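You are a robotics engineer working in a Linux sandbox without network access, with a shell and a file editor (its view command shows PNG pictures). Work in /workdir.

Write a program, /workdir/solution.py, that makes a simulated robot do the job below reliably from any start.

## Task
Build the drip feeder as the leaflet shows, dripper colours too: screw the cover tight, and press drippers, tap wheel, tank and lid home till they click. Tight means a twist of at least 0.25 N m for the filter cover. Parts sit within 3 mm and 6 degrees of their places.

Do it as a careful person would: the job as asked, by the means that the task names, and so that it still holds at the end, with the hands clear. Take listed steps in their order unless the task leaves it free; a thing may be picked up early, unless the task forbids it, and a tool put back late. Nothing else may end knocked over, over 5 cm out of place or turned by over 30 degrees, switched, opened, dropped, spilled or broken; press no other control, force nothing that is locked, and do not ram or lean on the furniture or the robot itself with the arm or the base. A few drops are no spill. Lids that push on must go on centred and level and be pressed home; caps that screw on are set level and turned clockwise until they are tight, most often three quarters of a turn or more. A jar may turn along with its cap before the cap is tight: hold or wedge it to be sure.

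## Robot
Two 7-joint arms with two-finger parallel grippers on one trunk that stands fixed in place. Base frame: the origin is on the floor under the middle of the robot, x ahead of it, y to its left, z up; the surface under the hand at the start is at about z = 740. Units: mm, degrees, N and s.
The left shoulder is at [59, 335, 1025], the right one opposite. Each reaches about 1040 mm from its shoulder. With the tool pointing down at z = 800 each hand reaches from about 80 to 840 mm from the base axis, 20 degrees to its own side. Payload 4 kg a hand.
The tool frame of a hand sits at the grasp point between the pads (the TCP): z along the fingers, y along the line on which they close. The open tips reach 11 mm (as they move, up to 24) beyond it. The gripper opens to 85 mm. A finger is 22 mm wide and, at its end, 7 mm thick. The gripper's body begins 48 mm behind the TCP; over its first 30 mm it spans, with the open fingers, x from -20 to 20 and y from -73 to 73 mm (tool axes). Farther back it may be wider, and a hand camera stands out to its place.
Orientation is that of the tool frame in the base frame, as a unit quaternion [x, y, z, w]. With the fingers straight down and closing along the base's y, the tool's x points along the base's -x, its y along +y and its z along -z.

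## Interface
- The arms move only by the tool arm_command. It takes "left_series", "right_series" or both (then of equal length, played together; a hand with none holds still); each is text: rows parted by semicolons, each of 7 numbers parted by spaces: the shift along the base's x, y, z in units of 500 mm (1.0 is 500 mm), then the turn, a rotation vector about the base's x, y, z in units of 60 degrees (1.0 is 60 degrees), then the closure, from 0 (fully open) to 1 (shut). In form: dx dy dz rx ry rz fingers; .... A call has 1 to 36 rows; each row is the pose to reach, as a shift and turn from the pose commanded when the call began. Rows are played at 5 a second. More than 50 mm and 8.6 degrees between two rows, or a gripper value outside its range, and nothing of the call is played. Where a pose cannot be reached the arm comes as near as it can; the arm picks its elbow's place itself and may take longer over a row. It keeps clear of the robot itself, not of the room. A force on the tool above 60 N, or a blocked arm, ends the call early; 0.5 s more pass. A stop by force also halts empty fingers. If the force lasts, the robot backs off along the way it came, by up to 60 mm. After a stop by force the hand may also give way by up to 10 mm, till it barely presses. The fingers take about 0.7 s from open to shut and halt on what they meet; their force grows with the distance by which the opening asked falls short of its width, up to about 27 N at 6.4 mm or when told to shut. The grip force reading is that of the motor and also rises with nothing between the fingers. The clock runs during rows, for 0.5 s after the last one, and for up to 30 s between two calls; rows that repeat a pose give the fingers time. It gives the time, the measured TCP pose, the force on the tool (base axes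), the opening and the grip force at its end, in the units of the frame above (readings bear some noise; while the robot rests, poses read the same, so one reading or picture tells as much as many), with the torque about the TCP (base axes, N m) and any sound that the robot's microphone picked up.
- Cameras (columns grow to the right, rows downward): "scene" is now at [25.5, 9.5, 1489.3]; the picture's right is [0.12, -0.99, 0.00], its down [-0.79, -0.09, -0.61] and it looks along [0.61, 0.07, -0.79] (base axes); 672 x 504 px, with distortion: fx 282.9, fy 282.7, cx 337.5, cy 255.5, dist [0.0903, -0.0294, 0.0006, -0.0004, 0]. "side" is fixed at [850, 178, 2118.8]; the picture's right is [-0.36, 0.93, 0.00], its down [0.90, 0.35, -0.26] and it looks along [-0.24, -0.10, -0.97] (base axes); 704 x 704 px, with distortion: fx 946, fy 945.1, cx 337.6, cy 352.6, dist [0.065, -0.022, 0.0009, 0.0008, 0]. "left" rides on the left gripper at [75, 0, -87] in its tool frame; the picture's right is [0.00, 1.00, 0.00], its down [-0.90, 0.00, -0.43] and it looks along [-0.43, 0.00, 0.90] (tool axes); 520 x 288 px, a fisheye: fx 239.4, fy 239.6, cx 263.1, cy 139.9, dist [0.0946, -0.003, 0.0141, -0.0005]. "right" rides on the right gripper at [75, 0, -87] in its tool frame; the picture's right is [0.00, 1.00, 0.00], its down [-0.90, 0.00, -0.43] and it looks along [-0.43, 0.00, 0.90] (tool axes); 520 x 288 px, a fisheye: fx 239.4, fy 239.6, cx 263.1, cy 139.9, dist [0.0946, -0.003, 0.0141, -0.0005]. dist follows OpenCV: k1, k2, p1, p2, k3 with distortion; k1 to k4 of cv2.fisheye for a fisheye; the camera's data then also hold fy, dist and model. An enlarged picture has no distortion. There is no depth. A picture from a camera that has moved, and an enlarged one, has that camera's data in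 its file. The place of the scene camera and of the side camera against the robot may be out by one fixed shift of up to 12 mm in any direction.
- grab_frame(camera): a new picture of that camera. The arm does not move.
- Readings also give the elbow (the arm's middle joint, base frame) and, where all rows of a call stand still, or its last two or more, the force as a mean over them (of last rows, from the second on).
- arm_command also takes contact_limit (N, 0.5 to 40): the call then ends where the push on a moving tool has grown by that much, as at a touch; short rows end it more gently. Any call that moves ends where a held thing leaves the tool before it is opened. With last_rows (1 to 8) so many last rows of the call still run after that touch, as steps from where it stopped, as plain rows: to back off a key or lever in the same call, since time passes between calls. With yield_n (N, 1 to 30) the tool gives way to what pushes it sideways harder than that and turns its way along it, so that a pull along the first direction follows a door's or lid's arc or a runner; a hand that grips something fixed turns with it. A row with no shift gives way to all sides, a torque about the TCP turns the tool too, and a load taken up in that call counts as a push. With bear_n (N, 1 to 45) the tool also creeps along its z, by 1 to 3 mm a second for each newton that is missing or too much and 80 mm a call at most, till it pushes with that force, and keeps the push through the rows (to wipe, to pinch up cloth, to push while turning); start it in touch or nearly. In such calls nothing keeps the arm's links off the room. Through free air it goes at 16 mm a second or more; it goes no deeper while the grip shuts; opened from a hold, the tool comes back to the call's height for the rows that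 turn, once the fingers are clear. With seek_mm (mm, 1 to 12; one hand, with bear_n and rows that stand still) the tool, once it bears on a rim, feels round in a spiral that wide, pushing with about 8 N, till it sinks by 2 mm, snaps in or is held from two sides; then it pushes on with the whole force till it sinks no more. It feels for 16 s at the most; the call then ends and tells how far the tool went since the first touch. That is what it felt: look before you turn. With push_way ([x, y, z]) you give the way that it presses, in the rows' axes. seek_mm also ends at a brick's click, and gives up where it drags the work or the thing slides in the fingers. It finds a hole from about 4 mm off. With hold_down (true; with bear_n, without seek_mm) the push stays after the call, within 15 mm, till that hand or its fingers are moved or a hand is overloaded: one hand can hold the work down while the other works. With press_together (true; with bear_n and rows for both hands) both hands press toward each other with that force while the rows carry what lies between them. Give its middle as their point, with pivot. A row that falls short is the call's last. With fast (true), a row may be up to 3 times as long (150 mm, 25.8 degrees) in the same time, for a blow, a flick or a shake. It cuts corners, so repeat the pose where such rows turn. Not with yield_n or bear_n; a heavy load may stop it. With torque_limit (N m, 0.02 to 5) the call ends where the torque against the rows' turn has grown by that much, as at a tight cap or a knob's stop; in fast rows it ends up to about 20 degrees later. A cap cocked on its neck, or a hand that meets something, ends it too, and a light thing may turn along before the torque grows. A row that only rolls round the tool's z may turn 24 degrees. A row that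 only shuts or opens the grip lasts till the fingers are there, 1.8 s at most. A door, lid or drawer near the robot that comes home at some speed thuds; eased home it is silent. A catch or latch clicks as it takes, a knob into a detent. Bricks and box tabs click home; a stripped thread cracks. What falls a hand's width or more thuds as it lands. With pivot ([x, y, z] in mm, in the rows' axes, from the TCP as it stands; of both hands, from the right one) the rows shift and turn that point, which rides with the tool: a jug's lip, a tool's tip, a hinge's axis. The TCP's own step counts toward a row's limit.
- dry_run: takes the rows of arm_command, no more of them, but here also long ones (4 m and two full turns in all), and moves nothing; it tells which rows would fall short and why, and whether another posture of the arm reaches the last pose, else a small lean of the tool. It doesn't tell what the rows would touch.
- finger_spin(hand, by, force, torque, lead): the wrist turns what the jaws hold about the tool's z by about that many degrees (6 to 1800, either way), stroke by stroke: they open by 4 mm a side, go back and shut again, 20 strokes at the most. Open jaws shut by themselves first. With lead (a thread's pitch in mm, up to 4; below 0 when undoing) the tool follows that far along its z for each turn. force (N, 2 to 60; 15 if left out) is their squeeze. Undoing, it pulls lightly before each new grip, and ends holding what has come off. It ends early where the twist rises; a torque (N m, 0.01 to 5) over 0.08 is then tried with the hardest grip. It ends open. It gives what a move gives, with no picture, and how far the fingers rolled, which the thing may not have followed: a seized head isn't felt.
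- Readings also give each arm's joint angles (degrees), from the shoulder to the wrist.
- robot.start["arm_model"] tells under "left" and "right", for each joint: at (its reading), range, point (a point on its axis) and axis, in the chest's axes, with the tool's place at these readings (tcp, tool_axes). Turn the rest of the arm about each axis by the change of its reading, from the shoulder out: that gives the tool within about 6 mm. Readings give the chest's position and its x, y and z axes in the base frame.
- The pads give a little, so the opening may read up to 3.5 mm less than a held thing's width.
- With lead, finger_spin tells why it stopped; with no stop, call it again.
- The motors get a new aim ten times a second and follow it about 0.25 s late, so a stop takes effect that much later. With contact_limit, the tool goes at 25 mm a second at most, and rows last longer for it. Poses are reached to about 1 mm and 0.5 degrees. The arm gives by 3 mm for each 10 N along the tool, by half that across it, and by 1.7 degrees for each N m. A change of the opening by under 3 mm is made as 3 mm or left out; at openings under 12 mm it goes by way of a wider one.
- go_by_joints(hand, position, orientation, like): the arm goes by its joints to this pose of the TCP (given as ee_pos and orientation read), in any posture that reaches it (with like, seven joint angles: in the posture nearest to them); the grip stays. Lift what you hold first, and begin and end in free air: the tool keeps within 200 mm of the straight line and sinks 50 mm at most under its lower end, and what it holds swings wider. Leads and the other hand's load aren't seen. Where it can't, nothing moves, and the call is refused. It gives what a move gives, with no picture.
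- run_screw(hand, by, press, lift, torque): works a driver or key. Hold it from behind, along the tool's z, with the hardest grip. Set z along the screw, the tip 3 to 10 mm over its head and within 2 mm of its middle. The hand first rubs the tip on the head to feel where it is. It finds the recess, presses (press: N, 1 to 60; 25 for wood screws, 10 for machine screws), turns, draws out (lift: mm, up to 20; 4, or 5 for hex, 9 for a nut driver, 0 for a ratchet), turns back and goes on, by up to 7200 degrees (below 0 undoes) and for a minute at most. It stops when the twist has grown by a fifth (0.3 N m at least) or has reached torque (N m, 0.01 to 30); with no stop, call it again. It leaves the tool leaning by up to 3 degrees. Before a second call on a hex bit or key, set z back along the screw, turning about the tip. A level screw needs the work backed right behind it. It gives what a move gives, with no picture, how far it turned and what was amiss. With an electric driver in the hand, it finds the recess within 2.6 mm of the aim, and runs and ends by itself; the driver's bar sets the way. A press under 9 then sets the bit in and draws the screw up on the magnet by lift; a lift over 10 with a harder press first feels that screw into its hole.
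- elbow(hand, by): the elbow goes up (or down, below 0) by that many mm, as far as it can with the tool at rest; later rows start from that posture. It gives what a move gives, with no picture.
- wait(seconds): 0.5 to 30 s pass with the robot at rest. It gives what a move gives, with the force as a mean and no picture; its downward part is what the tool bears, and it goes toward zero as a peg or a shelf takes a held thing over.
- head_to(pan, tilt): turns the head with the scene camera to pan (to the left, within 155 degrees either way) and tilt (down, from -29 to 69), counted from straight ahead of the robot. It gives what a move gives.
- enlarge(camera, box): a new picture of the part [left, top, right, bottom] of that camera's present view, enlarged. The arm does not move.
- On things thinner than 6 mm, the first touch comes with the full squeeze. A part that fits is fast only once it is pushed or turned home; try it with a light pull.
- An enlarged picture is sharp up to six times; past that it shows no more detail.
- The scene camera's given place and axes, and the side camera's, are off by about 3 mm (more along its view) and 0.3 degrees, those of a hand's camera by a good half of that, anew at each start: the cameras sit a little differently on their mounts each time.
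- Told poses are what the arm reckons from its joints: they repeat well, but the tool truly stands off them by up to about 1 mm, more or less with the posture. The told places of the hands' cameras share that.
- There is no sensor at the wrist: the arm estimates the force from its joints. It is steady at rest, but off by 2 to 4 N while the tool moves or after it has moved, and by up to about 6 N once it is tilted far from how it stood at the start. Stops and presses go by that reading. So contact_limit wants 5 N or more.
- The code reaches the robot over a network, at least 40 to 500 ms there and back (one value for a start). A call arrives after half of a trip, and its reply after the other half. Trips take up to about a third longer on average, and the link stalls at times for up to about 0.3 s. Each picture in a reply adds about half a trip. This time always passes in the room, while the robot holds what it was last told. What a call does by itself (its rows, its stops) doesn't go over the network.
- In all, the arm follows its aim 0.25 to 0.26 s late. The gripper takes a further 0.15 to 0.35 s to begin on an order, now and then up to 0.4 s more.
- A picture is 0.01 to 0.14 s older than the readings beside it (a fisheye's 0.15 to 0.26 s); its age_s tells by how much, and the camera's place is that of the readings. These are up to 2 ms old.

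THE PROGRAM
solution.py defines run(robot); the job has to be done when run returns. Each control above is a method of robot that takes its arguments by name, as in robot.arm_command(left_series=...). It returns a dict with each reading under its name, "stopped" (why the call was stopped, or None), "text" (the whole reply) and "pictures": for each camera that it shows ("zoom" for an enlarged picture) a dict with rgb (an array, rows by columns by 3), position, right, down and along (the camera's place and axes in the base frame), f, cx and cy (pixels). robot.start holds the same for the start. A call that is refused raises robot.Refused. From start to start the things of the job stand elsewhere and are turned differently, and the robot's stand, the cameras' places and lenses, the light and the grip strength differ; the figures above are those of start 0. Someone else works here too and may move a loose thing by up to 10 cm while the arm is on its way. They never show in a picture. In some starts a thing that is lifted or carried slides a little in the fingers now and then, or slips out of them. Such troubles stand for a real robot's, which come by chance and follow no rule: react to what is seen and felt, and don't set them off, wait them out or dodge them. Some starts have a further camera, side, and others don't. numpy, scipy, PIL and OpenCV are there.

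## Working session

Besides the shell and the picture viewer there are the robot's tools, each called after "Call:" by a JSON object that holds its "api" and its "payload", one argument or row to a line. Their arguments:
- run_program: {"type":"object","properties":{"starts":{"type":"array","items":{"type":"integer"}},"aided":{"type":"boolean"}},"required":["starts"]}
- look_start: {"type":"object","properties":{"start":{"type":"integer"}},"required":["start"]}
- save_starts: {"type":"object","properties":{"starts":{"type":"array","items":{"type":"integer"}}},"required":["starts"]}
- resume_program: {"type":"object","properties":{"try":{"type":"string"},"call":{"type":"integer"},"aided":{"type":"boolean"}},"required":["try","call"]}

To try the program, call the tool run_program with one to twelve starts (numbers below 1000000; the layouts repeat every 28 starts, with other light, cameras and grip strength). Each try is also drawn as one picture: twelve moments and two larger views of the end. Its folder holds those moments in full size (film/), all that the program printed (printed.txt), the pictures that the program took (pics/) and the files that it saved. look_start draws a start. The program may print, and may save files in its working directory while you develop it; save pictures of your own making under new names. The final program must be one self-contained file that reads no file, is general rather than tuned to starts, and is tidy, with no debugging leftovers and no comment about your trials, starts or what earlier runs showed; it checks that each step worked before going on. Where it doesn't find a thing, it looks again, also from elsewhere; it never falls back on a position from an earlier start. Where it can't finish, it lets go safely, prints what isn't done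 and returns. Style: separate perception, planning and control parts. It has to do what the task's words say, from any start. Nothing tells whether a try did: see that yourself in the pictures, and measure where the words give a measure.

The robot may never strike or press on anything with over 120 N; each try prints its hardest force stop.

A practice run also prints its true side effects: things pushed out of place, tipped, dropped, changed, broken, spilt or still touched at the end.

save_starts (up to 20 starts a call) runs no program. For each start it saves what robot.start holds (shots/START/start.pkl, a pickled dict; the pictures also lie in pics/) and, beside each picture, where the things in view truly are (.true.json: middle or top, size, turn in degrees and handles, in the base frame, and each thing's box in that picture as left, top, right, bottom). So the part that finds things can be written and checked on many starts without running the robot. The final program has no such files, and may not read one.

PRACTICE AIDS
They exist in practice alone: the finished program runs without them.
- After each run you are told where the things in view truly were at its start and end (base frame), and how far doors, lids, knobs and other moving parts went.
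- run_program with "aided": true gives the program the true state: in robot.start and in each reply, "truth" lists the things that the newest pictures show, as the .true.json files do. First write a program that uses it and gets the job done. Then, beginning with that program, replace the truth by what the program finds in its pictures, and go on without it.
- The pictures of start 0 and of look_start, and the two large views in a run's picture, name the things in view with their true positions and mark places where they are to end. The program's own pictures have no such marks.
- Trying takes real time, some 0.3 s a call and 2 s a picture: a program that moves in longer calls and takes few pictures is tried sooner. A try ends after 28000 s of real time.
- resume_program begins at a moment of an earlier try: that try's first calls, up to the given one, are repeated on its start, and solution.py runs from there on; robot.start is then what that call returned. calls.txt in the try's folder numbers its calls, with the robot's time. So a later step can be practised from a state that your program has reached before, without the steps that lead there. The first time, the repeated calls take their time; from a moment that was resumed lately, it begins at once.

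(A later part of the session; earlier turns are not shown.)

```bash
cd /workdir; cat src/a_geometry.py src/b_models.py
```

```text
import itertools
import re
from collections import Counter
from dataclasses import dataclass, field, replace
from functools import cache, cached_property

import cv2
import numpy as np
from scipy import ndimage
from scipy.spatial.transform import Rotation

# ----------------------------------------------------------------------------------------
# Geometry helpers (mm and degrees, base frame)
# ----------------------------------------------------------------------------------------

X, Y, UP = np.eye(3)


def vec(*values):
    return np.array(values, float)


def norm(v):
    return np.sqrt(np.einsum("...i,...i", v, v))


def unit(v):
    v = np.asarray(v, float)
    return v / np.maximum(norm(v), 1e-9)[..., None]


def cross(a, b):
    return a[..., [1, 2, 0]] * b[..., [2, 0, 1]] - a[..., [2, 0, 1]] * b[..., [1, 2, 0]]


def turns(vectors):
    """Rotation matrix (or a stack of them) of a rotation vector."""
    return Rotation.from_rotvec(vectors, degrees=True).as_matrix()


def turn(axis, degrees):
    return turns(np.asarray(degrees, float)[..., None] * axis)


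def rotvec(matrix):
    return Rotation.from_matrix(matrix).as_rotvec(degrees=True)


def angle_between(a, b):
    return np.degrees(np.arccos(np.clip(np.sum(unit(a) * unit(b), -1), -1, 1)))


def turn_between(a, b):
    """The angle of the rotation between two sets of axes (or stacks of them)."""
    return np.degrees(np.arccos(np.clip(((a * b).sum((-2, -1)) - 1) / 2, -1, 1)))


def heading(degrees):
    return vec(np.cos(np.radians(degrees)), np.sin(np.radians(degrees)), 0)


def basis(axis):
    """Two unit vectors square to the axis and to each other; the first is level."""
    first = unit(cross(UP, axis)) if abs(axis[2]) < 0.9999 else unit(cross(axis, X))
    return first, cross(axis, first)


def align(a, b):
    """The shortest rotation that takes direction a to direction b."""
    pivot = cross(a, b)
    return turn(unit(pivot) if norm(pivot) > 1e-9 else basis(a)[0], angle_between(a, b))


def circle(centre, axis, radius, count):
    """Points on a circle and the stretch of it that each stands for."""
    first, second = basis(axis)
    angles = (np.arange(count)[:, None] + 0.5) * 2 * np.pi / count
    return (centre + radius * (np.cos(angles) * first + np.sin(angles) * second),
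            (np.cos(angles) * second - np.sin(angles) * first) * radius * 2 * np.pi / count)


def segment(start, end, spacing):
    """Points along a line and the stretch of it that each stands for."""
    count = max(int(norm(end - start) / spacing), 1)
    shares = (np.arange(count)[:, None] + 0.5) / count
    return start + shares * (end - start), np.tile((end - start) / count, (count, 1))


def join(curves):
    return tuple(np.vstack(column) for column in zip(*curves))


@dataclass
class Frame:
    """A rigid pose: origin p and axes R (as columns)."""
    p: np.ndarray
    R: np.ndarray

    def to_world(self, points):
        return np.asarray(points, float) @ self.R.T + self.p

    def to_local(self, points):
        return (np.asarray(points, float) - self.p) @ self.R

    def shifted(self, by):
        return Frame(self.p + by, self.R)

    def turned(self, rotation, about):
        return Frame(about + rotation @ (self.p - about), rotation @ self.R)

    def moved(self, motion):
        return motion @ self

    def __matmul__(self, other):
        return Frame(self.to_world(other.p), self.R @ other.R)

    def inverse(self):
        return Frame(-self.R.T @ self.p, self.R.T)

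    def is_near(self, other, distance, degrees):
        return norm(self.p - other.p) < distance and turn_between(self.R, other.R) < degrees


def tool_axes(yaw, lean=0.0):
    """Fingers down, leaning towards the heading `yaw`, with the camera on the far side."""
    return turn(UP, yaw) @ turn(Y, -lean) @ np.diag([1.0, -1.0, -1.0])


# ----------------------------------------------------------------------------------------
# Models: solids, the kit's parts, the fixtures and the gripper
# ----------------------------------------------------------------------------------------

TABLE_Z, BOARD_Z = 740.0, 750.0
WORK_LOW, WORK_HIGH = vec(300, -700, TABLE_Z), vec(1000, 760, 1020)


def box_distance(excess):
    return norm(np.maximum(excess, 0)) + np.minimum(excess.max(-1), 0)


class Cylinder:
    def __init__(self, centre, axis, half, radius):
        self.centre, self.axis, self.half, self.radius = centre, axis, half, radius
        self.extent = half * np.abs(axis) + radius * np.sqrt(np.maximum(1 - axis ** 2, 0))

    def distance(self, points):
        offset = points - self.centre
        height = offset @ self.axis
        radius = np.sqrt(np.maximum((offset ** 2).sum(-1) - height ** 2, 0))
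        return box_distance(np.stack([radius - self.radius, np.abs(height) - self.half], -1))

    def corners(self):
        return np.vstack([circle(self.centre + h * self.axis, self.axis, self.radius, 16)[0]
                          for h in (-self.half, self.half)])


class Box:
    SIGNS = np.array(list(itertools.product((-1, 1), repeat=3)))

    def __init__(self, frame, low, high):
        self.half = (vec(*high) - low) / 2
        self.centre, self.R = frame.to_world(self.half + low), frame.R
        self.extent = np.abs(self.R) @ self.half

    def distance(self, points):
        return box_distance(np.abs((points - self.centre) @ self.R) - self.half)

    def corners(self):
        return self.centre + (self.SIGNS * self.half) @ self.R.T

    def edges(self, spacing):
        corners = self.corners()
        return [segment(corners[a], corners[b], spacing) for a, b in itertools.combinations(range(8), 2)
                if a ^ b in (1, 2, 4)]


class Heap:
    """Crumpled cloth, known by the signed distance to its outline on a grid over the table."""
    HEIGHT = 70.0

    def __init__(self, origin, cell, outline_distance):
        self.origin, self.cell, self.outline_distance = origin, cell, outline_distance
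        self.extent = vec(*outline_distance.shape, self.HEIGHT / cell) * cell / 2
        self.centre = vec(*origin, TABLE_Z) + self.extent

    def distance(self, points):
        cells = (points[:, :2] - self.origin).T / self.cell
        outside = ndimage.map_coordinates(self.outline_distance, cells, order=1, mode="nearest")
        return np.maximum(outside, 0.7 * (points[:, 2] - TABLE_Z - np.clip(8 - outside, 0, self.HEIGHT)))


@dataclass(frozen=True, eq=False)
class Shape:
    """A turned part. Heights count from its middle, towards the end that is up when built in."""
    name: str
    sections: tuple   # (from, to, radius at from, radius at to, paint); paint None is the part's colour
    bores: tuple      # (from, to, radius)
    rings: tuple      # (height, radius) of the circles that show as edges
    bevels: tuple = ()  # (height, radius) of the circles that show only against the background
    peg: float = 0.0  # how much of it is in a hole when it stands upright
    lobes: int = 0    # how many lobes its widest section has

    @property
    def half(self):
        return self.sections[-1][1]

    @property
    def radius(self):
        return max(max(section[2:4]) for section in self.sections)

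    @property
    def size(self):
        """No point of it lies farther from its middle."""
        return np.hypot(self.half, self.radius)

    @property
    def long(self):
        return self.half > self.radius

    def width_at(self, height):
        return 2 * max(max(r0, r1) for low, high, r0, r1, _ in self.sections if low <= height <= high)


DRIPPER = Shape("dripper",
                ((-19.5, -18.3, 2.9, 4, "black"), (-18.3, -7.7, 4, 4, "black"), (-7.7, -7.1, 9.65, 10.25, None),
                 (-7.1, 7.2, 10.25, 10.25, None), (7.2, 7.8, 10.25, 9.65, None), (7.8, 13.8, 2.4, 2.4, None),
                 (13.8, 19.5, 3.25, 2, None)),
                (), ((-19.6, 2.85), (-7.7, 9.65), (7.8, 9.65), (19.4, 2)),
                bevels=((-7.1, 10.25), (7.2, 10.25)), peg=11.8)
WHEEL = Shape("tap wheel",
              ((-7, -3.2, 11.3, 11.3, None), (-3.2, 3.7, 16, 16, None), (3.7, 7, 12, 11.3, None)),
              ((-7, 3, 4),), ((-7, 4), (-6.8, 11.3), (-3.2, 15.95), (3.7, 15.95), (6.8, 11.3)), lobes=8)
SCREEN = Shape("filter screen",
               ((-26, -18, 15, 15, None), (-18, 18, 13.5, 13.5, None), (18, 26, 15, 15, None)),
               ((-26, 26, 11),), ((-25.9, 14.9), (-26, 11), (-18, 14.9), (18, 14.9), (25.9, 14.9), (26, 11)))
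SEAL = Shape("orange seal",
             ((-6.5, -5, 9.4, 10.2, None), (-5, -1.4, 10.2, 10.2, None), (-1.4, 5.7, 16, 16, None),
              (5.7, 6.5, 16, 15.3, None)),
             ((-6.5, 6.5, 5),), ((-6.5, 5), (-6.4, 9.4), (-1.3, 15.9), (6.5, 15.3), (6.5, 5)), bevels=((5.7, 16),))
COVER = Shape("filter cover",
              ((-24.5, 8, 29.35, 29.35, None), (8, 10.7, 28.8, 28.8, None), (10.7, 24.5, 13, 13, None)),
              ((-24.5, 8, 26.5), (10, 24.5, 8)), ((-24.4, 29.25), (10.55, 28.65), (24.3, 12.7), (24.6, 9)))
TANK = Shape("feed tank",
             ((-59.5, -47.5, 6.9, 6.9, None), (-47.5, -40.5, 10, 27, None), (-40.5, 59.5, 27, 27, None)),
             ((-38, 59.5, 25),),
             ((-59.4, 5.5), (-47.5, 6.9), (-40.4, 27), (-37, 27), (59.5, 27), (59.5, 25),
              *((mark + side, 27) for mark in (-14.9, 6.2, 27.3, 48.4) for side in (-0.5, 0.5))), peg=12)
LID = Shape("tank lid",
            ((-13, -1, 30, 30, None), (-1, 13, 8.8, 8.8, None)),
            ((-13, -4, 27.5),), ((-13.1, 29.95), (-1, 29.75), (-0.9, 8.9), (12.8, 8.45)))

COLOURS = {WHEEL: "yellow", SCREEN: "grey", SEAL: "orange", COVER: "black", TANK: "grey", LID: "yellow"}
DRIPPER_COLOURS = ("red", "green", "blue")
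SEARCH_ORDER = (DRIPPER, LID, WHEEL, SEAL, COVER, TANK, SCREEN)   # the plainest to tell come first


@dataclass(frozen=True)
class Fitting:
    """Where a kind of part may be gripped and how it goes in."""
    bands: tuple           # (from, to, cost) of the stretches of its side that the pads may take
    places: tuple          # of its middle when it is home, in the feeder's frame
    entry: float           # how far above its place it would come to rest on its mate's rim
    push: float = 0.0      # the force (N) that clicks it home
    thread: float = 0.0    # how far it is screwed down
    squeeze: float = 90.0  # by how much the fingers are asked to close on it


FITTINGS = {   # in the leaflet's order
    DRIPPER: Fitting(((-7.7, 7.8, 0),), tuple((-40, 100 - 40 * i, 43.7) for i in range(6)), 11.8, push=25),
    WHEEL: Fitting(((-3.2, 3.7, 0),), ((35, -60, 47),), 10, push=25),
    SCREEN: Fitting(((18, 26, 0),), ((35, 45, 42),), 44),
    SEAL: Fitting(((-1.4, 6.5, 0),), ((35, 45, 69.4),), 5.1, squeeze=5),
    COVER: Fitting(((-10, 8, 0), (10.7, 24.5, 1)), ((35, 45, 70),), 14.5, thread=9.3),
    TANK: Fitting(((-25, 5, 0.3), (-5, 25, 0), (15, 45, 0.3)), ((35, 45, 141),), 13, push=25),
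    LID: Fitting(((-1, 13, 0), (-13, -1, 1)), ((35, 45, 204),), 9.5, push=25),
}


@dataclass(eq=False)
class Part:
    shape: Shape
    colour: str
    centre: np.ndarray
    axis: np.ndarray
    spoke: np.ndarray = field(default_factory=lambda: heading(10))   # towards one of its lobes
    score: float = 0.0
    squash: np.ndarray = field(default_factory=lambda: np.zeros(3))  # the share of its width that it gives

    @property
    def kind(self):
        return self.shape, self.colour

    @property
    def name(self):
        return f"{self.colour} dripper" if self.shape is DRIPPER else self.shape.name

    def at(self, height):
        return self.centre + height * self.axis

    def moved(self, motion):
        return replace(self, centre=motion.to_world(self.centre), axis=motion.R @ self.axis,
                       spoke=motion.R @ self.spoke, squash=motion.R @ self.squash)

    def solids(self):
        return [Cylinder(self.at((low + high) / 2), self.axis, (high - low) / 2, max(r0, r1))
                for low, high, r0, r1, _ in self.shape.sections]

    def contains(self, points, skin):
        """Which points lie deeper than `skin` in the material."""
        height = (points - self.centre) @ self.axis
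        radius = norm(points - self.at(height[..., None]))
        inside = np.zeros(height.shape, bool)
        for low, high, r0, r1, _ in self.shape.sections:
            wall = r0 + (r1 - r0) * (height - low) / (high - low)
            inside |= (height > low + skin / 4) & (height < high - skin / 4) & (radius < wall - skin)
        for low, high, r in self.shape.bores:
            inside &= ~((height > low - skin) & (height < high + skin) & (radius < r + skin))
        return inside

    def hulls(self):
        """For each section, points whose convex hull it is."""
        ring = circle(0, self.axis, 1, 24)[0]
        return [np.vstack([self.at(low) + r0 * ring, self.at(high) + r1 * ring])
                for low, high, r0, r1, _ in self.shape.sections]

    def footing(self):
        """Points of its skin that it may rest on; upright, its peg is taken to be in a hole."""
        points = np.vstack(self.hulls())
        sunk = self.shape.peg if self.axis[2] > 0.97 else 0
        return points[(points - self.centre) @ self.axis > sunk - self.shape.half - 0.1]

    def patches(self, eye):
        """Convex patches and their paints, in the order in which to paint them."""
        level = (eye - self.centre) @ self.axis
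        patches = [(abs(level - (low + high) / 2), hull, paint or self.colour)
                   for hull, (low, high, _, _, paint) in zip(self.hulls(), self.shape.sections)]
        patches = [patch[1:] for patch in sorted(patches, key=lambda patch: -patch[0])]
        end = np.sign(level) * self.shape.half
        return patches + [(circle(self.at(end), self.axis, r, 16)[0], "hollow")
                          for low, high, r in self.shape.bores if end in (low, high) and abs(level) > abs(end)]

    def outline(self, eye):
        """Samples of the edges and limbs that the part itself does not hide."""
        shape = self.shape
        spacing = shape.radius / 8
        curves = [circle(self.at(h), self.axis, r, max(int(7 * r / spacing), 8)) for h, r in shape.bevels + shape.rings]
        soft = sum(len(points) for points, _ in curves[:len(shape.bevels)])
        level = (eye - self.centre) @ self.axis
        outward = eye - self.at(level)
        for low, high, r0, r1, _ in shape.sections:
            facing = (r0 + (r1 - r0) * (level - low) / (high - low)) / max(norm(outward), 1e-6)
            if abs(facing) < 0.97 and high - low > 3:
                for side in (-1, 1):
                    way = facing * unit(outward) + side * np.sqrt(1 - facing ** 2) * cross(self.axis, unit(outward))
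                    curves.append(segment(self.at(low) + r0 * way, self.at(high) + r1 * way, spacing))
        points, stretches = join(curves)
        sight = unit(eye - points)[:, None]
        shown = ~self.contains(points[:, None] + np.geomspace(0.7, 2 * shape.size, 28)[:, None] * sight, 0.2).any(1)
        shown[:soft] &= ~self.contains((points[:, None] + vec(-1.5, -0.5, 0.5)[:, None] * sight)[:soft], 0.04).any(1)
        points, stretches = points[shown], stretches[shown]
        return self.deformed(points), 10 * (self.deformed(points + stretches / 10) - self.deformed(points))

    def deformed(self, points):
        """Points of the turned shape, moved in to the hollows between its lobes and by its squash."""
        radial = points - self.at(((points - self.centre) @ self.axis)[:, None])
        across = cross(self.axis, self.spoke)
        angle = np.arctan2(radial @ across, radial @ cross(across, self.axis))
        depth = np.clip(1 - 1.35 * np.cos(self.shape.lobes * angle), 0, 2) * (norm(radial) > self.shape.radius - 1)
        return points - depth[:, None] * unit(radial) - np.outer(radial @ unit(self.squash), self.squash)

    def spins(self):
        """The part as it is and, if it has lobes, turned by shares of a lobe."""
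        turns = np.arange(3) * 120 / self.shape.lobes if self.shape.lobes else [0.0]
        return [replace(self, spoke=turn(self.axis, degrees) @ self.spoke) for degrees in turns]


def solids_of(parts):
    return [solid for part in parts for solid in part.solids()]


@dataclass
class Fixture:
    """A thing that stands upright and stays where it is."""
    frame: Frame
    score: float = 0.0

    @property
    def centre(self):
        return self.frame.p

    def moved(self, motion):
        return replace(self, frame=motion @ self.frame)

    def box(self, corners):
        return Box(self.frame, *corners)


class Board(Fixture):
    """The plywood board with its two dripper racks and the tank's stand; z = 0 on its top."""
    colour = "wood"
    SLAB = ((-130, -340, -10), (130, 340, 0))
    BLOCKS = (((-99, -314, 0), (-71, -176, 16)), ((-39, -314, 0), (-11, -176, 16)),
              ((44, 254, 0), (96, 306, 20)))
    HOLES = [((x, y, 16), 4.5) for x in (-85, -25) for y in (-190, -245, -300)] + [((70, 280, 20), 7)]

    def solids(self):
        return [self.box(corners) for corners in (self.SLAB, *self.BLOCKS)]

    def patches(self, eye):
        return [(self.box(self.SLAB).corners(), "wood")]

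    def outline(self, eye):
        holes = [circle(self.frame.to_world(centre), UP, radius, 8) for centre, radius in self.HOLES]
        return unhidden(*join(holes + [edge for box in self.solids() for edge in box.edges(12)]), eye, self.solids())


class Feeder(Fixture):
    """The feeder's base; z = 0 under the middle of its plate, the row of holes towards -x."""
    colour = "black"
    PLATE = ((-75, -130, 0), (75, 130, 8))
    MANIFOLD = ((-55, -120, 8), (-25, 120, 36))
    PIPES = (((29, -60, 14), (41, 20, 28)), ((-25, -66, 14), (35, -54, 28)))
    HOLES = [(-40, 100 - 40 * i, 36) for i in range(6)]
    SPINDLE = (35, -60, 50)
    BOWL = (35, 45, 60)

    def post(self, place, top, radius):
        return Cylinder(self.frame.to_world([*place[:2], (top + 8) / 2]), UP, (top - 8) / 2, radius)

    def solids(self):
        return [self.box(self.PLATE), *map(self.box, self.PIPES), self.post(self.SPINDLE, 38, 11),
                self.post(self.SPINDLE, 50, 4), self.post(self.BOWL, 60, 26), self.box(self.MANIFOLD)]

    def patches(self, eye):
        paints = ("black", "white", "white", "black", "hollow", "hollow", "white")
        return [(solid.corners(), paint) for solid, paint in zip(self.solids(), paints)]

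    def outline(self, eye):
        rounds = [(hole, 4.5, 16) for hole in self.HOLES] + [(self.BOWL, 26, 40), (self.BOWL, 21.5, 32)]
        curves = [circle(self.frame.to_world(centre), UP, radius, count) for centre, radius, count in rounds]
        curves += self.box(self.PLATE).edges(12) + self.box(self.MANIFOLD).edges(8)
        return unhidden(*join(curves), eye, self.solids())


class Leaflet(Fixture):
    """The leaflet on its stand; the origin is the middle of the sheet's lower edge."""
    colour = "white"
    WIDTH, LENGTH, LEAN = 420.0, 297.0, 25.8

    @property
    def sheet(self):
        """Frame of the sheet: z runs up it, y to its left, x into it."""
        return Frame(self.frame.p, self.frame.R @ turn(Y, self.LEAN))

    def face(self):
        return self.sheet.to_world([(0, side * self.WIDTH / 2, up * self.LENGTH)
                                    for side, up in ((1, 0), (-1, 0), (-1, 1), (1, 1))])

    def solids(self):
        half = self.WIDTH / 2
        return [Box(self.sheet, (-3, -half - 3, 0), (25, half + 3, self.LENGTH + 3)),
                self.box(((75, -half, 0), (200, half, 150)))]

    def patches(self, eye):
        return [(self.face(), "white")]

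    def outline(self, eye):
        face = self.face()
        return join([segment(a, b, 12) for a, b in zip(face, np.roll(face, 1, 0))])


def unhidden(points, stretches, eye, solids):
    """The samples of an outline that none of the solids hides from the eye."""
    along = (points[:, None] + np.geomspace(1.5, 130, 26)[:, None] * unit(eye - points)[:, None]).reshape(-1, 3)
    hidden = np.zeros(len(along), bool)
    for solid in solids:
        near = np.flatnonzero((np.abs(along - solid.centre) < solid.extent).all(1))
        hidden[near] |= solid.distance(along[near]) < -0.25
    shown = ~hidden.reshape(len(points), 26).any(1)
    return points[shown], stretches[shown]


@dataclass
class Gripper:
    """The gripper at a pose and an opening."""
    tool: Frame
    opening: float

    @property
    def centre(self):
        return self.tool.p

    def moved(self, motion):
        return replace(self, tool=motion @ self.tool)

    @staticmethod
    def tip(opening):
        """How far the finger tips reach beyond the TCP."""
        return np.sqrt(57.1 ** 2 - (opening / 2 - 5.4) ** 2) - 32.6

    def solids(self):
        tip, inner = self.tip(self.opening), self.opening / 2
        finger = (((-11.5, inner - 0.5, tip - 39), (11.5, inner + 8.5, tip + 0.5)),
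                  ((-14, inner + 5, tip - 60), (14, inner + 15, tip - 6)),
                  ((-20, inner - 2, -90), (20, inner + 40, tip - 39)))
        return [Box(Frame(self.tool.p, self.tool.R @ turn(UP, side)), *corners)
                for side in (0, 180) for corners in finger] + [Box(self.tool, (-22, -60, -110), (22, 60, -48))]

    def outline(self, eye):
        """The edges of the pads that the hand's camera sees against the background."""
        tip, inner = self.tip(self.opening), self.opening / 2 + 0.27
        lines = (((-11, inner, tip - 26), (-11, inner, tip - 5)), ((-6, inner, tip), (6, inner, tip)),
                 ((10.2, inner + 1.5, tip - 0.6), (10.2, inner + 6, tip - 0.6)))
        return join([segment(*self.tool.to_world(vec(1, side, 1) * ends), spacing)
                     for side in (-1, 1) for ends, spacing in zip(lines, (1, 1, 0.3))])

    @classmethod
    def finger_spheres(cls, opening):
        """The fingers as (x, y, z, radius) in the tool frame."""
        tip, inner = cls.tip(opening), opening / 2
        pad = [(x, inner + y, tip - z, 2) for x in (-9, -4.5, 0, 4.5, 9) for y in (2, 5.3)
               for z in (2, 6.5, 12, 18, 26, 35) if abs(x) < 9 or z > 2]
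        pad += [(x, inner + 3.7, tip - 3.7, 3.7) for x in (-7.3, 7.3)]
        back = [(x, inner + 10, tip - z, 4) for x in (-4, 4) for z in (10.5, 17, 24, 32)]
        knuckle = [(x, inner + y, tip - z, 8) for x in (-6, 6) for y, z in ((8, 46), (18, 48), (27, 48))]
        link = [(x, inner + 27 + share * (34 - inner), tip - 48 - share * 48, 11)
                for x in (-8, 8) for share in (0.35, 0.7, 1)]
        one = np.array(pad + back + knuckle + link, float)
        return np.vstack([one, one * vec(1, -1, 1, 1)])

    @classmethod
    def spheres(cls, opening):
        return np.vstack([cls.finger_spheres(opening), cls.body_spheres()])

    @staticmethod
    def body_spheres():
        palm = [(0, y, z, 21) for y, z in ((-12, -68), (12, -68), (-25, -88), (25, -88))]
        wrist = [(0, 0, z, r) for z, r in ((-125, 43), (-155, 46), (-190, 50), (-230, 50), (-270, 52), (-310, 56))]
        box = [(-42, y, z, 17) for y in (-8, 8) for z in (-92, -116)]
        camera = [(82, y, -102, 23) for y in (-6, 6)] + [(62, y, -148, 29) for y in (-28, 0, 28)]
        return np.array(palm + wrist + box + camera, float)


@dataclass
class World:
    """What is known of the table."""
    board: Board
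    feeder: Feeder
    leaflet: Leaflet
    heaps: list = field(default_factory=list)
    loose: list = field(default_factory=list)
    built: list = field(default_factory=list)
    seats: list = field(default_factory=list)     # the parts still to be built in, each at its place
    shunned: list = field(default_factory=list)   # tool poses that have led to trouble

    def missing(self):
        """The kinds of the parts that are still needed and not known to lie anywhere."""
        return list((Counter(seat.kind for seat in self.seats) - Counter(part.kind for part in self.loose)).elements())

    def take_in(self, found):
        """Parts that were found replace those known so far; the ones not seen are kept."""
        known, self.loose = self.loose, list(found)
        for part in known:
            if part.kind in self.missing() and all(norm(part.centre - new.centre) > 20 for new in found):
                self.loose.append(part)

    def forget(self, part):
        self.loose = [other for other in self.loose if norm(other.centre - part.centre) > 1]

    def move_feeder(self, feeder):
        motion = feeder.frame @ self.feeder.frame.inverse()
        self.feeder = feeder
        self.built, self.seats = ([part.moved(motion) for part in parts] for parts in (self.built, self.seats))

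    def floors(self):
        table = Box(Frame(vec(0, 0, TABLE_Z), np.eye(3)), (-2000, -2000, -500), (2000, 2000, 0))
        return [table] + self.board.solids() + self.feeder.solids()

    def solids(self, without=None):
        parts = [part for part in self.loose + self.built if part is not without]
        return self.floors() + self.leaflet.solids() + solids_of(parts)

    def floor_under(self, points, margin):
        """Height of the highest floor that reaches `margin` past each point on all sides."""
        heights = np.full(len(points), TABLE_Z)
        low, high = points.min(0), points.max(0)
        for solid in self.floors()[1:]:
            if (solid.centre + solid.extent < low)[:2].any() or (solid.centre - solid.extent > high)[:2].any():
                continue
            over = solid.distance(points * vec(1, 1, 0) + UP * solid.centre[2]) < -margin
            heights[over] = np.maximum(heights[over], solid.centre[2] + solid.extent[2])
        return heights

    def drop_heights(self, part, centres, margin):
        """How far the part would fall from each of these places."""
        points = (part.footing() - part.centre + centres[:, None]).reshape(-1, 3)
        return (points[:, 2] - self.floor_under(points, margin)).reshape(len(centres), -1).min(1)
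```

```bash
cd /workdir; cat src/c_perception.py
```

```text
# ----------------------------------------------------------------------------------------
# Perception: pictures, paints and edges
# ----------------------------------------------------------------------------------------

# Middle and spread of each paint in (log red/green, log blue/green, log brightness).
PAINTS = {
    "table": ((-0.23, 0.10, 4.7), (0.06, 0.07, 0.6)),
    "wood": ((0.28, -0.55, 5.0), (0.09, 0.14, 0.6)),
    "cloth": ((0.14, -0.29, 4.8), (0.05, 0.05, 0.5)),
    "red": ((1.15, -0.2, 4.8), (0.3, 0.2, 0.6)),
    "orange": ((1.05, -0.9, 4.8), (0.22, 0.33, 0.6)),
    "green": ((-0.8, -0.75, 4.5), (0.25, 0.25, 0.6)),
    "blue": ((-0.48, 0.58, 4.7), (0.17, 0.17, 0.6)),
    "yellow": ((0.28, -1.85, 5.2), (0.13, 0.5, 0.5)),
    "white": ((0.02, -0.09, 5.15), (0.07, 0.08, 0.35)),
    "black": ((0.05, -0.05, 3.8), (0.08, 0.09, 0.35)),
}
BLENDS = {"grey": ("white", "black", "cloth")}
FABRICS = ("cloth", "white", "wood", "orange", "red")
CLEAR_EDGE = 0.014
LEAST_SCORE = 0.3


class View:
    """A pinhole picture and the place it was taken from."""

    def __init__(self, rgb, frame, focal, middle):
        self.rgb, self.frame, self.focal, self.middle = rgb, frame, focal, middle
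        self.size = vec(*rgb.shape[1::-1])

    @classmethod
    def of(cls, picture):
        axes = Rotation.from_matrix(np.array([picture[key] for key in ("right", "down", "along")]).T)
        return cls(np.asarray(picture["rgb"]), Frame(vec(*picture["position"]), axes.as_matrix()),
                   float(picture["f"]), vec(picture["cx"], picture["cy"]))

    @classmethod
    def mosaic(cls, tiles):
        """One view out of several that were taken from the same place."""
        focal = min(tile.focal for tile in tiles)
        low = np.min([-tile.middle / tile.focal for tile in tiles], 0) * focal
        high = np.max([(tile.size - tile.middle) / tile.focal for tile in tiles], 0) * focal
        rgb = np.zeros((*(high - low).astype(int)[::-1], 3), np.uint8)
        for tile in tiles:
            scale = focal / tile.focal
            mapping = np.c_[scale * np.eye(2), -low - scale * tile.middle]
            cv2.warpAffine(tile.rgb, mapping, rgb.shape[1::-1], rgb, borderMode=cv2.BORDER_TRANSPARENT)
        return cls(rgb, tiles[0].frame, focal, -low)

    @property
    def eye(self):
        return self.frame.p

    def project(self, points):
        local = self.frame.to_local(points)
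        return local[..., :2] / np.maximum(local[..., 2:], 1) * self.focal + self.middle

    def shows(self, points, margin=0.0):
        pixels = self.project(points)
        return ((pixels > margin) & (pixels < self.size - 1 - margin)).all(-1)

    def on_level(self, pixel, z):
        ray = self.frame.R @ np.r_[(pixel - self.middle) / self.focal, 1]
        return self.eye + ray * (z - self.eye[2]) / min(ray[2], -0.05)

    def scale(self, point):
        """Pixels to a millimetre at this point."""
        return self.focal / max(self.frame.to_local(point)[2], 1)

    @cached_property
    def smooth(self):
        return cv2.GaussianBlur(self.rgb.astype(np.float32), (0, 0), 0.8)

    @cached_property
    def paints(self):
        """For each paint, how likely each pixel is to show it."""
        red, green, blue = cv2.split(np.log(self.smooth + 10))
        tones = red - green, blue - green, np.maximum(np.maximum(red, green), blue)
        odds = {name: np.square(np.square(1 / (1 + sum(np.square((tone - mean) / spread) for tone, mean, spread
                                                       in zip(tones, *paint)) / 5))) / float(np.prod(paint[1]))
                for name, paint in PAINTS.items()}
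        total = sum(odds.values()) + 1e-3
        paints = {name: value / total * self.rgb.any(2) for name, value in odds.items()}
        return paints | {name: sum(paints[one] for one in blend) for name, blend in BLENDS.items()}

    def sample(self, image, pixels):
        grid = np.atleast_3d(pixels).astype(np.float32)
        return cv2.remap(image, grid[..., 0], grid[..., 1], cv2.INTER_LINEAR, borderMode=cv2.BORDER_REPLICATE)

    def cover(self, hulls, grow=0):
        """Mask of the pixels covered by these convex hulls."""
        mask = np.zeros(self.rgb.shape[:2], np.uint8)
        for hull in hulls:
            fill_hull(mask, self.project(hull), 1)
        return cv2.dilate(mask, np.ones((2 * grow + 1,) * 2, np.uint8)) > 0

    def edge_offsets(self, pixels, normals, reach):
        """How far along each normal the nearest clear edge lies, and how strong it is."""
        steps = np.arange(-np.ceil(reach) - 1.5, np.ceil(reach) + 1.6, 0.5)
        lines = pixels[:, None] + steps[:, None] * normals[:, None]
        sideways = 1.3 * normals[:, None, ::-1] * vec(1, -1)
        profile = sum(self.sample(self.smooth, lines + k * sideways) for k in (-1, 0, 1)) / 3
        slope = (profile[:, 4:] - profile[:, :-4]) / 2
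        tone = profile.mean(1, keepdims=True)
        strength = norm(contrast(slope, tone))
        before, here, after, steps = strength[:, :-2], strength[:, 1:-1], strength[:, 2:], steps[3:-3]
        merit = np.minimum(here, 0.05 + here / 3) * np.exp(-(steps / reach) ** 2) * (here >= before) * (here > after)
        pick = np.arange(len(pixels)), merit.argmax(1)
        bend = np.minimum(before[pick] - 2 * here[pick] + after[pick], -1e-9)
        offsets = steps[pick[1]] + np.clip(0.25 * (before[pick] - after[pick]) / bend, -0.25, 0.25)
        return offsets, here[pick] * (merit[pick] > 0)


def contrast(slope, tone):
    """A colour slope against the colour around it; a change of hue counts for more than one of light."""
    shading = (slope * unit(tone)).sum(-1, keepdims=True) * unit(tone)
    return (shading + 2.5 * (slope - shading)) / (norm(tone)[..., None] + 40)


def edge_field(rgb):
    """At each pixel the edge's direction as (cos, sin) of twice its angle, times its clearness."""
    across, down = (contrast(cv2.Sobel(rgb, -1, *order, scale=1 / 8), rgb) for order in ((1, 0), (0, 1)))
    doubled = np.dstack([(across ** 2 - down ** 2).sum(-1), 2 * (across * down).sum(-1)])
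    clearness = np.clip(np.sqrt(norm(doubled)) / CLEAR_EDGE / 2 - 0.3, 0, 1)
    return cv2.GaussianBlur((unit(doubled) * clearness[..., None]).astype(np.float32), (0, 0), 0.7)


def fill_hull(canvas, pixels, value):
    corners = cv2.convexHull(np.clip(np.round(pixels * 16), -1e6, 1e6).astype(np.int32))
    cv2.fillConvexPoly(canvas, corners, value, shift=4)


def blobs(mask, least_area):
    """Middle, lower corner and upper corner of each large enough blob, largest first."""
    _, _, stats, middles = cv2.connectedComponentsWithStats(mask.astype(np.uint8))
    order = [i for i in np.argsort(-stats[:, 4]) if i and stats[i, 4] >= least_area]
    return [(middles[i], stats[i, :2], stats[i, :2] + stats[i, 2:4]) for i in order]


# ----------------------------------------------------------------------------------------
# Perception: matching and fitting models
# ----------------------------------------------------------------------------------------

def match_things(view, things, low, high, cell, unsure=None):
    """Slide each thing, level, to where it fits best in a box of the picture, and score it.

    The picture is shrunk by `cell`. The paint of the pixels `unsure` tells nothing.
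    """
    size = np.maximum(((high - low) / cell).astype(int), 1)

    def shrunk(image):
        crop = cv2.warpAffine(image, np.c_[np.eye(2), -low], (size * cell).astype(int), borderMode=cv2.BORDER_REPLICATE)
        return cv2.resize(crop, size, interpolation=cv2.INTER_AREA)

    def overlap(image, template):
        return cv2.matchTemplate(image, template.astype(np.float32), cv2.TM_CCORR)

    doubt = 0 if unsure is None else shrunk(unsure.astype(np.float32))
    paints = {paint: shrunk(view.paints[paint]) * (1 - doubt) for _, paint in things[0].patches(view.eye)
              if paint != "hollow"}
    edges, matched = edge_field(shrunk(view.smooth)), []
    for thing in things:
        patches = [(view.project(hull) / cell, paint) for hull, paint in thing.patches(view.eye)]
        spread = np.vstack([pixels for pixels, _ in patches])
        origin = spread.min(0) - 3
        canvas = np.zeros(np.minimum(spread.max(0) + 4 - origin, size).astype(int)[::-1], np.uint8)
        labels = {paint: i + 1 for i, (_, paint) in enumerate(patches)}
        for pixels, paint in patches:
            fill_hull(canvas, pixels - origin, labels[paint])
        masks = {paint: canvas == labels[paint] for paint in paints}
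        band = (cv2.dilate(canvas, np.ones((5, 5), np.uint8)) > 0) & (canvas == 0)
        painted = sum(overlap(paints[paint] + 0.2 * doubt, mask) for paint, mask in masks.items())
        painted /= sum(mask.sum() for mask in masks.values()) + 2 * overlap(paints[thing.colour], band) + 1

        pixels, normals, lengths = draw_outline(view, *thing.outline(view.eye))
        spots = np.clip(np.round(pixels / cell - origin).astype(int), 0, np.array(canvas.shape[::-1]) - 1)
        lines = np.zeros((*canvas.shape, 2))
        np.add.at(lines, tuple(spots.T[::-1]), np.c_[normals ** 2 @ (1, -1), 2 * normals.prod(1)] * lengths[:, None] / lengths.sum())

        _, score, _, at = cv2.minMaxLoc((painted + 0.15) * (overlap(edges, lines) + 0.15))
        pixel = view.project(thing.centre) + low + (np.array(at) + 0.5 - origin) * cell - 0.5
        shift = view.on_level(pixel, thing.centre[2]) - thing.centre
        matched.append(replace(thing.moved(Frame(shift, np.eye(3))), score=score))
    return sorted(matched, key=lambda thing: -thing.score)


def draw_outline(view, points, stretches):
    """Pixels, normals and lengths in the picture of an outline's samples."""
    pixels = view.project(points)
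    along = 100 * (view.project(points + stretches / 100) - pixels)
    return pixels, unit(along)[:, ::-1] * vec(1, -1), norm(along)


@dataclass
class Fit:
    """A fitted thing with the lengths (mm) of its visible outline that do and do not lie on edges."""
    thing: object
    hit: float
    missed: float

    @property
    def support(self):
        return self.hit / (self.hit + self.missed + 1e-9)


def fit_edges(view, thing, spreads, reach, blockers=(), axes=np.eye(3)):
    """Move a thing till its outline lies on the picture's edges.

    `spreads` tell how far it is expected to shift (mm) along and turn (degrees) about the axes,
    `reach` how far from the outline (pixels) edges are sought at first.
    """
    stiffness = 1 / np.square(np.r_[spreads[:3], np.radians(spreads[3:])] + 1e-5)
    total, scale = np.zeros(6), view.scale(thing.centre)
    for turn_number, span in enumerate(np.r_[reach, np.geomspace(reach, max(2, 0.5 * scale), 5)]):
        if turn_number % 4 == 0:
            points, stretches = unhidden(*thing.outline(view.eye), view.eye, blockers)
            points, stretches = points[view.shows(points, 3)], stretches[view.shows(points, 3)]
            if len(points) < 12:
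                return Fit(thing, 0.0, 1.0)
        pixels, normals, lengths = draw_outline(view, points, stretches)
        offsets, strength = view.edge_offsets(pixels, normals, span)
        local = view.frame.to_local(points)
        gain = np.c_[normals, -(normals * local[:, :2]).sum(1) / local[:, 2]] * view.focal / local[:, 2:]
        gain = gain @ view.frame.R.T
        rows = np.c_[gain @ axes, cross(points - thing.centre, gain) @ axes]
        clear = np.clip(strength / CLEAR_EDGE - 0.4, 0, 1)
        trust, step = clear * np.minimum(lengths / lengths.mean(), 1), np.zeros(6)
        for tolerance in (span, span / 2, span / 3):
            weights = trust / (1 + ((offsets - rows @ step) / tolerance) ** 2) ** 2 / span
            step = np.linalg.solve((rows.T * weights) @ rows + np.diag(stiffness),
                                   rows.T @ (weights * offsets) - stiffness * total)
        total += step
        spin = Rotation.from_rotvec(axes @ step[3:]).as_matrix()
        motion = Frame(thing.centre + axes @ step[:3] - spin @ thing.centre, spin)
        thing, points, stretches = thing.moved(motion), motion.to_world(points), stretches @ spin.T
    hits = clear * np.exp(-((offsets - rows @ step) / (0.6 * span)) ** 4)
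    return Fit(thing, hits @ lengths / scale, (1 - hits) @ lengths / scale)


def find_camera_error(view, gripper):
    """How far (tool axes) a hand's camera truly sits from its told place, by where it sees the pads."""
    fit = fit_edges(view, gripper, (5, 5, 5, 0, 0, 0), 5 * view.scale(gripper.centre))
    return -gripper.tool.to_local(fit.thing.centre) if fit.support > 0.5 else None


def paint_share(view, part, unsure):
    """How much of a part's picture has the paint that it should have; unsure pixels count little."""
    patches = [(view.project(hull), paint) for hull, paint in part.patches(view.eye)]
    spread = np.vstack([pixels for pixels, _ in patches])
    low, high = np.clip([spread.min(0), spread.max(0) + 2], 0, view.size).astype(int)
    canvas, window = np.zeros((high - low)[::-1] + 1, np.uint8), np.s_[low[1]:high[1], low[0]:high[0]]
    for label, (pixels, _) in enumerate(patches):
        fill_hull(canvas, pixels - low, label + 1)
    shares = [np.where(unsure[window], 0.2, view.paints[paint][window])[canvas[:-1, :-1] == label + 1]
              for label, (_, paint) in enumerate(patches) if paint != "hollow"]
    return float(np.concatenate(shares + [[0]]).mean())


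# ----------------------------------------------------------------------------------------
# Perception: finding the fixtures, the leaflet's colours and the parts
# ----------------------------------------------------------------------------------------

def in_work_area(point):
    return (WORK_LOW < point)[:2].all() and (point < WORK_HIGH)[:2].all()


def find_fixture(view, kind, start, height_spread):
    """The board, feeder or leaflet, sought around a first guess of its place."""
    found = kind(Frame(start, np.eye(3)))
    scale = view.scale(start)
    for yaws, cell, margin in ((np.arange(-40.0, 41.0, 4.0), 10, 220), (np.arange(-3.0, 3.1), 4, 60)):
        guesses = [replace(found, frame=found.frame.turned(turn(UP, yaw), found.centre)) for yaw in yaws]
        pixels = view.project(np.vstack([hull for hull, _ in found.patches(view.eye)]))
        found = match_things(view, guesses, pixels.min(0) - margin * scale, pixels.max(0) + margin * scale,
                             cell * scale)[0]
    fits = [fit_edges(view, replace(found, frame=found.frame.shifted(shift)), (20, 20, height_spread, 0, 0, 5), 8 * scale)
            for shift in (0 * X, 6 * X, -6 * X)]
    best = max(fits, key=lambda fit: fit.support)
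    return replace(best.thing, score=best.support)


def find_fixtures(view):
    """The board, the feeder and the leaflet in a view of the whole table."""
    def largest(paint, z):
        spots = [view.on_level(spot[0], z) for spot in blobs(cv2.blur(view.paints[paint], (9, 9)) > 0.5, 2000)]
        return next(filter(in_work_area, spots), vec(*(WORK_LOW + WORK_HIGH)[:2] / 2, z))

    board = find_fixture(view, Board, largest("wood", BOARD_Z), 15)
    foot = largest("white", TABLE_Z + 130) - vec(65, 0, 130 + BOARD_Z - board.centre[2])
    return board, find_fixture(view, Feeder, board.centre, 2), find_fixture(view, Leaflet, foot, 2)


def read_colour_order(view, leaflet):
    """The dripper colours of the leaflet's view from above, left to right, or None."""
    across, up = np.meshgrid(np.arange(0, -leaflet.WIDTH / 2, -0.5), np.arange(0, leaflet.LENGTH / 3, 0.5))
    pixels = view.project(leaflet.sheet.to_world(np.stack([0 * up, across, up], -1)))
    dots = []
    for colour in DRIPPER_COLOURS:
        inked = (view.sample(view.paints[colour], pixels) > 0.4).astype(np.uint8)
        dots += [(*middle, colour) for middle, _, _ in blobs(cv2.dilate(inked, np.ones((5, 5), np.uint8)), 120)]
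    for first in dots:
        row = sorted(dot for dot in dots if abs(dot[1] - first[1]) < 12)
        gaps = np.diff([dot[0] for dot in row])
        if len(row) == len(Feeder.HOLES) and gaps.max() < 1.3 * gaps.min():
            return [dot[2] for dot in row]
    return None


def attitudes(shape):
    """Axes along which a loose part may point."""
    tilts = (0, 18, 60, 76, 90, 104, 120, 180) if shape.long else (0, 15, 30, 45, 60, 90, 130, 150, 180)
    counts = [1 if tilt % 180 == 0 else 30 if shape.long and tilt == 90 else 16 if 40 < tilt < 125 else 8
              for tilt in tilts]
    return [turn(UP, 360 * i / count) @ turn(Y, tilt) @ UP for tilt, count in zip(tilts, counts) for i in range(count)]


def is_stable(part):
    """Whether the part stands or lies as it would on level ground."""
    return part.axis[2] > 0.99 or (part.shape.long and abs(part.axis[2]) < 0.1)


def settle(view, world, part, window):
    """Slide a part along its line of sight, by `window` at most, to the nearest place where it rests."""
    ray = (view.eye - part.centre) / (view.eye - part.centre)[2]
    rises = np.linspace(-window, window, 21)
    gaps = world.drop_heights(part, part.centre + rises[:, None] * ray, 1.5 + 2 / view.scale(part.centre))
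    rises = (rises - gaps)[np.abs(gaps) <= window / 10]
    if not len(rises):
        return part, False
    return replace(part, centre=part.centre + ray * rises[np.abs(rises).argmin()]), True


def refine_loose(view, world, part, unsure, blockers, reach):
    """Fit a part that rests somewhere; gives the evidence for it, and the part scored by edges and paints."""
    tilt = 2.5 if is_stable(part) else 10
    part, _ = settle(view, world, part, 22)
    part = max((fit_edges(view, spun, (12, 12, 5, tilt, tilt, 15), reach, blockers) for spun in part.spins()),
               key=lambda fit: fit.hit).thing
    if is_stable(part):
        part, tilt = replace(part, axis=unit(part.axis * (UP if part.axis[2] > 0.5 else 1 - UP))), 0.2
    part, rests = settle(view, world, part, 10)
    fit = fit_edges(view, part, (8, 8, 0.5 if rests else 4, tilt, tilt, 10), reach / 2 + 1, blockers)
    paint = paint_share(view, fit.thing, unsure)
    usual = (1 if rests else 0.85) * (1 if is_stable(fit.thing) else 0.85 if fit.thing.axis[2] > -0.5 else 0.75)
    return fit.hit * fit.support * (0.5 + paint) * usual, replace(fit.thing, score=fit.support * np.sqrt(paint))


def fit_in_box(view, world, shape, colour, low, high, unsure, blockers):
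    """The best fit of a shape whose middle shows in or near a box of the picture."""
    middle = (low + high) / 2
    ground = view.on_level(middle, BOARD_Z + shape.radius)
    ground[2] = world.floor_under(ground[None], 3)[0]
    guesses = []
    for axis in attitudes(shape):
        lift = -Part(shape, colour, np.zeros(3), axis).footing()[:, 2].min()
        guesses.append(Part(shape, colour, view.on_level(middle, ground[2] + lift), axis))
    scale = view.scale(guesses[0].centre)
    margin = 1.5 * shape.size * scale
    cell = max(np.sqrt(shape.radius) * scale / 3.2, 1)
    matches = match_things(view, guesses, low - margin, high + margin, cell, unsure)
    matches.sort(key=lambda part: -part.score * (1 if is_stable(part) else 0.85))
    picks = []
    for part in matches:
        spacing = 13 if len(picks) < 4 else 40
        if len(picks) < 7 and part.score > max(0.13, 0.55 * matches[0].score) \
                and all(angle_between(part.axis, pick.axis) > spacing for pick in picks):
            picks.append(part)
    fits = [refine_loose(view, world, part, unsure, blockers, 2 + 1.5 * cell) for part in picks]
    return max(fits, key=lambda fit: fit[0], default=(0, None))[1]


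def find_parts(view, world, shape, colour, count, taken, blockers):
    """Up to `count` loose parts of one kind outside the pixels `taken`, best first."""
    found, tried, taken = [], [], taken.copy()
    scale = view.scale(view.on_level(view.size / 2, BOARD_Z))
    grain = np.ones((int(0.38 * min(shape.radius, shape.half) * scale) + 1,) * 2, np.uint8)
    while len(tried) < count + 6:
        mask = cv2.morphologyEx(((view.paints[colour] > 0.5) & ~taken).astype(np.uint8), cv2.MORPH_OPEN, grain)
        spots = [spot for spot in blobs(mask, 0.35 * (shape.radius * scale) ** 2)
                 if all(norm(spot[0] - old) > 2 for old in tried) and norm(spot[2] - spot[1]) < 220 * scale
                 and in_work_area(view.on_level(spot[0], BOARD_Z))]
        if not spots:
            break
        middle, low, high = spots[0]
        tried.append(middle)
        part = fit_in_box(view, world, shape, colour, low, high, taken, blockers)
        if part is None:
            continue
        inner, outer = (view.cover(part.hulls(), grow) for grow in (2, 2 + int(5 * scale)))
        part.score *= 1 - (view.paints[colour] * ~taken)[outer & ~inner].mean()
        if part.score > LEAST_SCORE:
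            found.append(part)
            taken |= inner
    return sorted(found, key=lambda part: -part.score)[:count]


def find_heaps(view, world):
    """The cloths: whatever large thing lies on the table and is not of the kit."""
    cell, known = 4.0, hidden_by(view, world.solids()[1:])
    x, y = np.meshgrid(*(np.arange(WORK_LOW[i], WORK_HIGH[i], cell) for i in (0, 1)), indexing="ij")
    pixels = view.project(np.stack([x, y, np.full(x.shape, TABLE_Z)], -1))
    fabric = view.sample(sum(view.paints[paint] for paint in FABRICS) * ~known, pixels) > 0.5
    labels, count = ndimage.label(ndimage.binary_opening(ndimage.binary_closing(fabric, iterations=2), iterations=3))
    heaps = [ndimage.binary_fill_holes(labels == i + 1) for i in range(count)]
    return [Heap(WORK_LOW[:2], cell, cell * (ndimage.distance_transform_edt(~heap) - ndimage.distance_transform_edt(heap)))
            for heap in heaps if heap.sum() * cell ** 2 > 80 ** 2]


def hidden_by(view, solids, grow=0):
    """Mask of the pixels behind those of the solids that lie before the camera."""
    corners = [solid.corners() for solid in solids]
    return view.cover([points for points in corners if view.frame.to_local(points)[:, 2].min() > 5], grow)


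def find_again(view, world, part, gripper):
    """A loose part, which the world does not list, as it lies now near where it was; or None."""
    unsure = hidden_by(view, gripper.solids() + solids_of(world.loose + world.built))
    pixel, slack = view.project(part.centre), 8 * view.scale(part.centre)
    found = fit_in_box(view, world, part.shape, part.colour, pixel - slack, pixel + slack, unsure,
                       world.floors() + gripper.solids())
    return found if found is not None and found.score > LEAST_SCORE else None


def fit_held(view, gripper, part):
    """A part between the pads, where it was or where it has slid to; None if it does not show there."""
    sight, across = unit(part.centre - view.eye), gripper.tool.R[:, 1]
    axes = np.array([cross(across, sight), across, sight]).T
    blockers, scale = gripper.solids(), view.scale(part.centre)
    unsure = hidden_by(view, blockers)
    if part.shape is SEAL:
        part = replace(part, squash=across * max(1 - gripper.opening / 2 / SEAL.radius, 0))

    def tried(shift, swing):
        start = replace(part, centre=part.centre + axes[:, 0] * shift, axis=turn(across, swing) @ part.axis)
        wobble = 6 if part.shape.lobes else 1
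        spreads = 2, 0.6, 3, wobble, 3, wobble
        fit = max((fit_edges(view, spun, spreads, 2.5 * scale, blockers, axes) for spun in start.spins()),
                  key=lambda fit: fit.hit)
        fit = fit_edges(view, fit.thing, spreads, scale, blockers, axes)
        paint = paint_share(view, fit.thing, unsure)
        return fit.hit * fit.support * (0.5 + paint), replace(fit.thing, score=fit.support * np.sqrt(paint))

    evidence, found = tried(0, 0.0)
    if found.score < 0.6 or norm(found.centre - part.centre) > 2.5:
        others = [tried(shift, swing) for shift in (0, 4, -4, 8, -8) for swing in (0.0, 15.0, -15.0, 32.0, -32.0)]
        _, found = max([(1.1 * evidence, found)] + others, key=lambda one: one[0])
    return replace(found, squash=np.zeros(3)) if found.score > LEAST_SCORE else None


def fit_standing(view, world, thing, blockers):
    """How far, level, the feeder or a part built into it shows from its place; None if it does not show there."""
    others = solids_of(part for part in world.built if part is not thing)
    fit = fit_edges(view, thing, (2, 2, 0.7, 0, 0, 0.3), 2.5 * view.scale(thing.centre), blockers + others)
    return fit.thing.centre - thing.centre if fit.hit > 25 and fit.support > 0.4 else None


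def fit_seated(view, part, blockers):
    """A part as it sits at or near its place, or None if it does not show there."""
    scale = view.scale(part.centre)
    fits = [fit_edges(view, replace(part, centre=part.centre + rise * UP), (1.5, 1.5, 3, 3, 3, 0), 2 * scale, blockers)
            for rise in (0, 3, 6, 10)]
    best = max(fits, key=lambda fit: fit.hit * fit.support)
    return best.thing if best.support > 0.45 else None


def find_loose(view, world, wanted, hidden):
    """The wanted kinds of parts that lie loose in a view of the table, outside the pixels `hidden`."""
    fixed = world.feeder.solids() + solids_of(world.built)
    taken = hidden | hidden_by(view, solids_of(world.built) + world.leaflet.solids()[:1], 3)
    found = []
    for shape, colour in sorted(set(wanted), key=lambda kind: (SEARCH_ORDER.index(kind[0]), kind[1])):
        alike = colour in ("black", "grey") and hidden_by(view, fixed, 3)
        for part in find_parts(view, world, shape, colour, wanted.count((shape, colour)), taken | alike,
                               world.board.solids() + fixed):
            taken |= view.cover(part.hulls(), 2)
            found.append(part)
    return found
```

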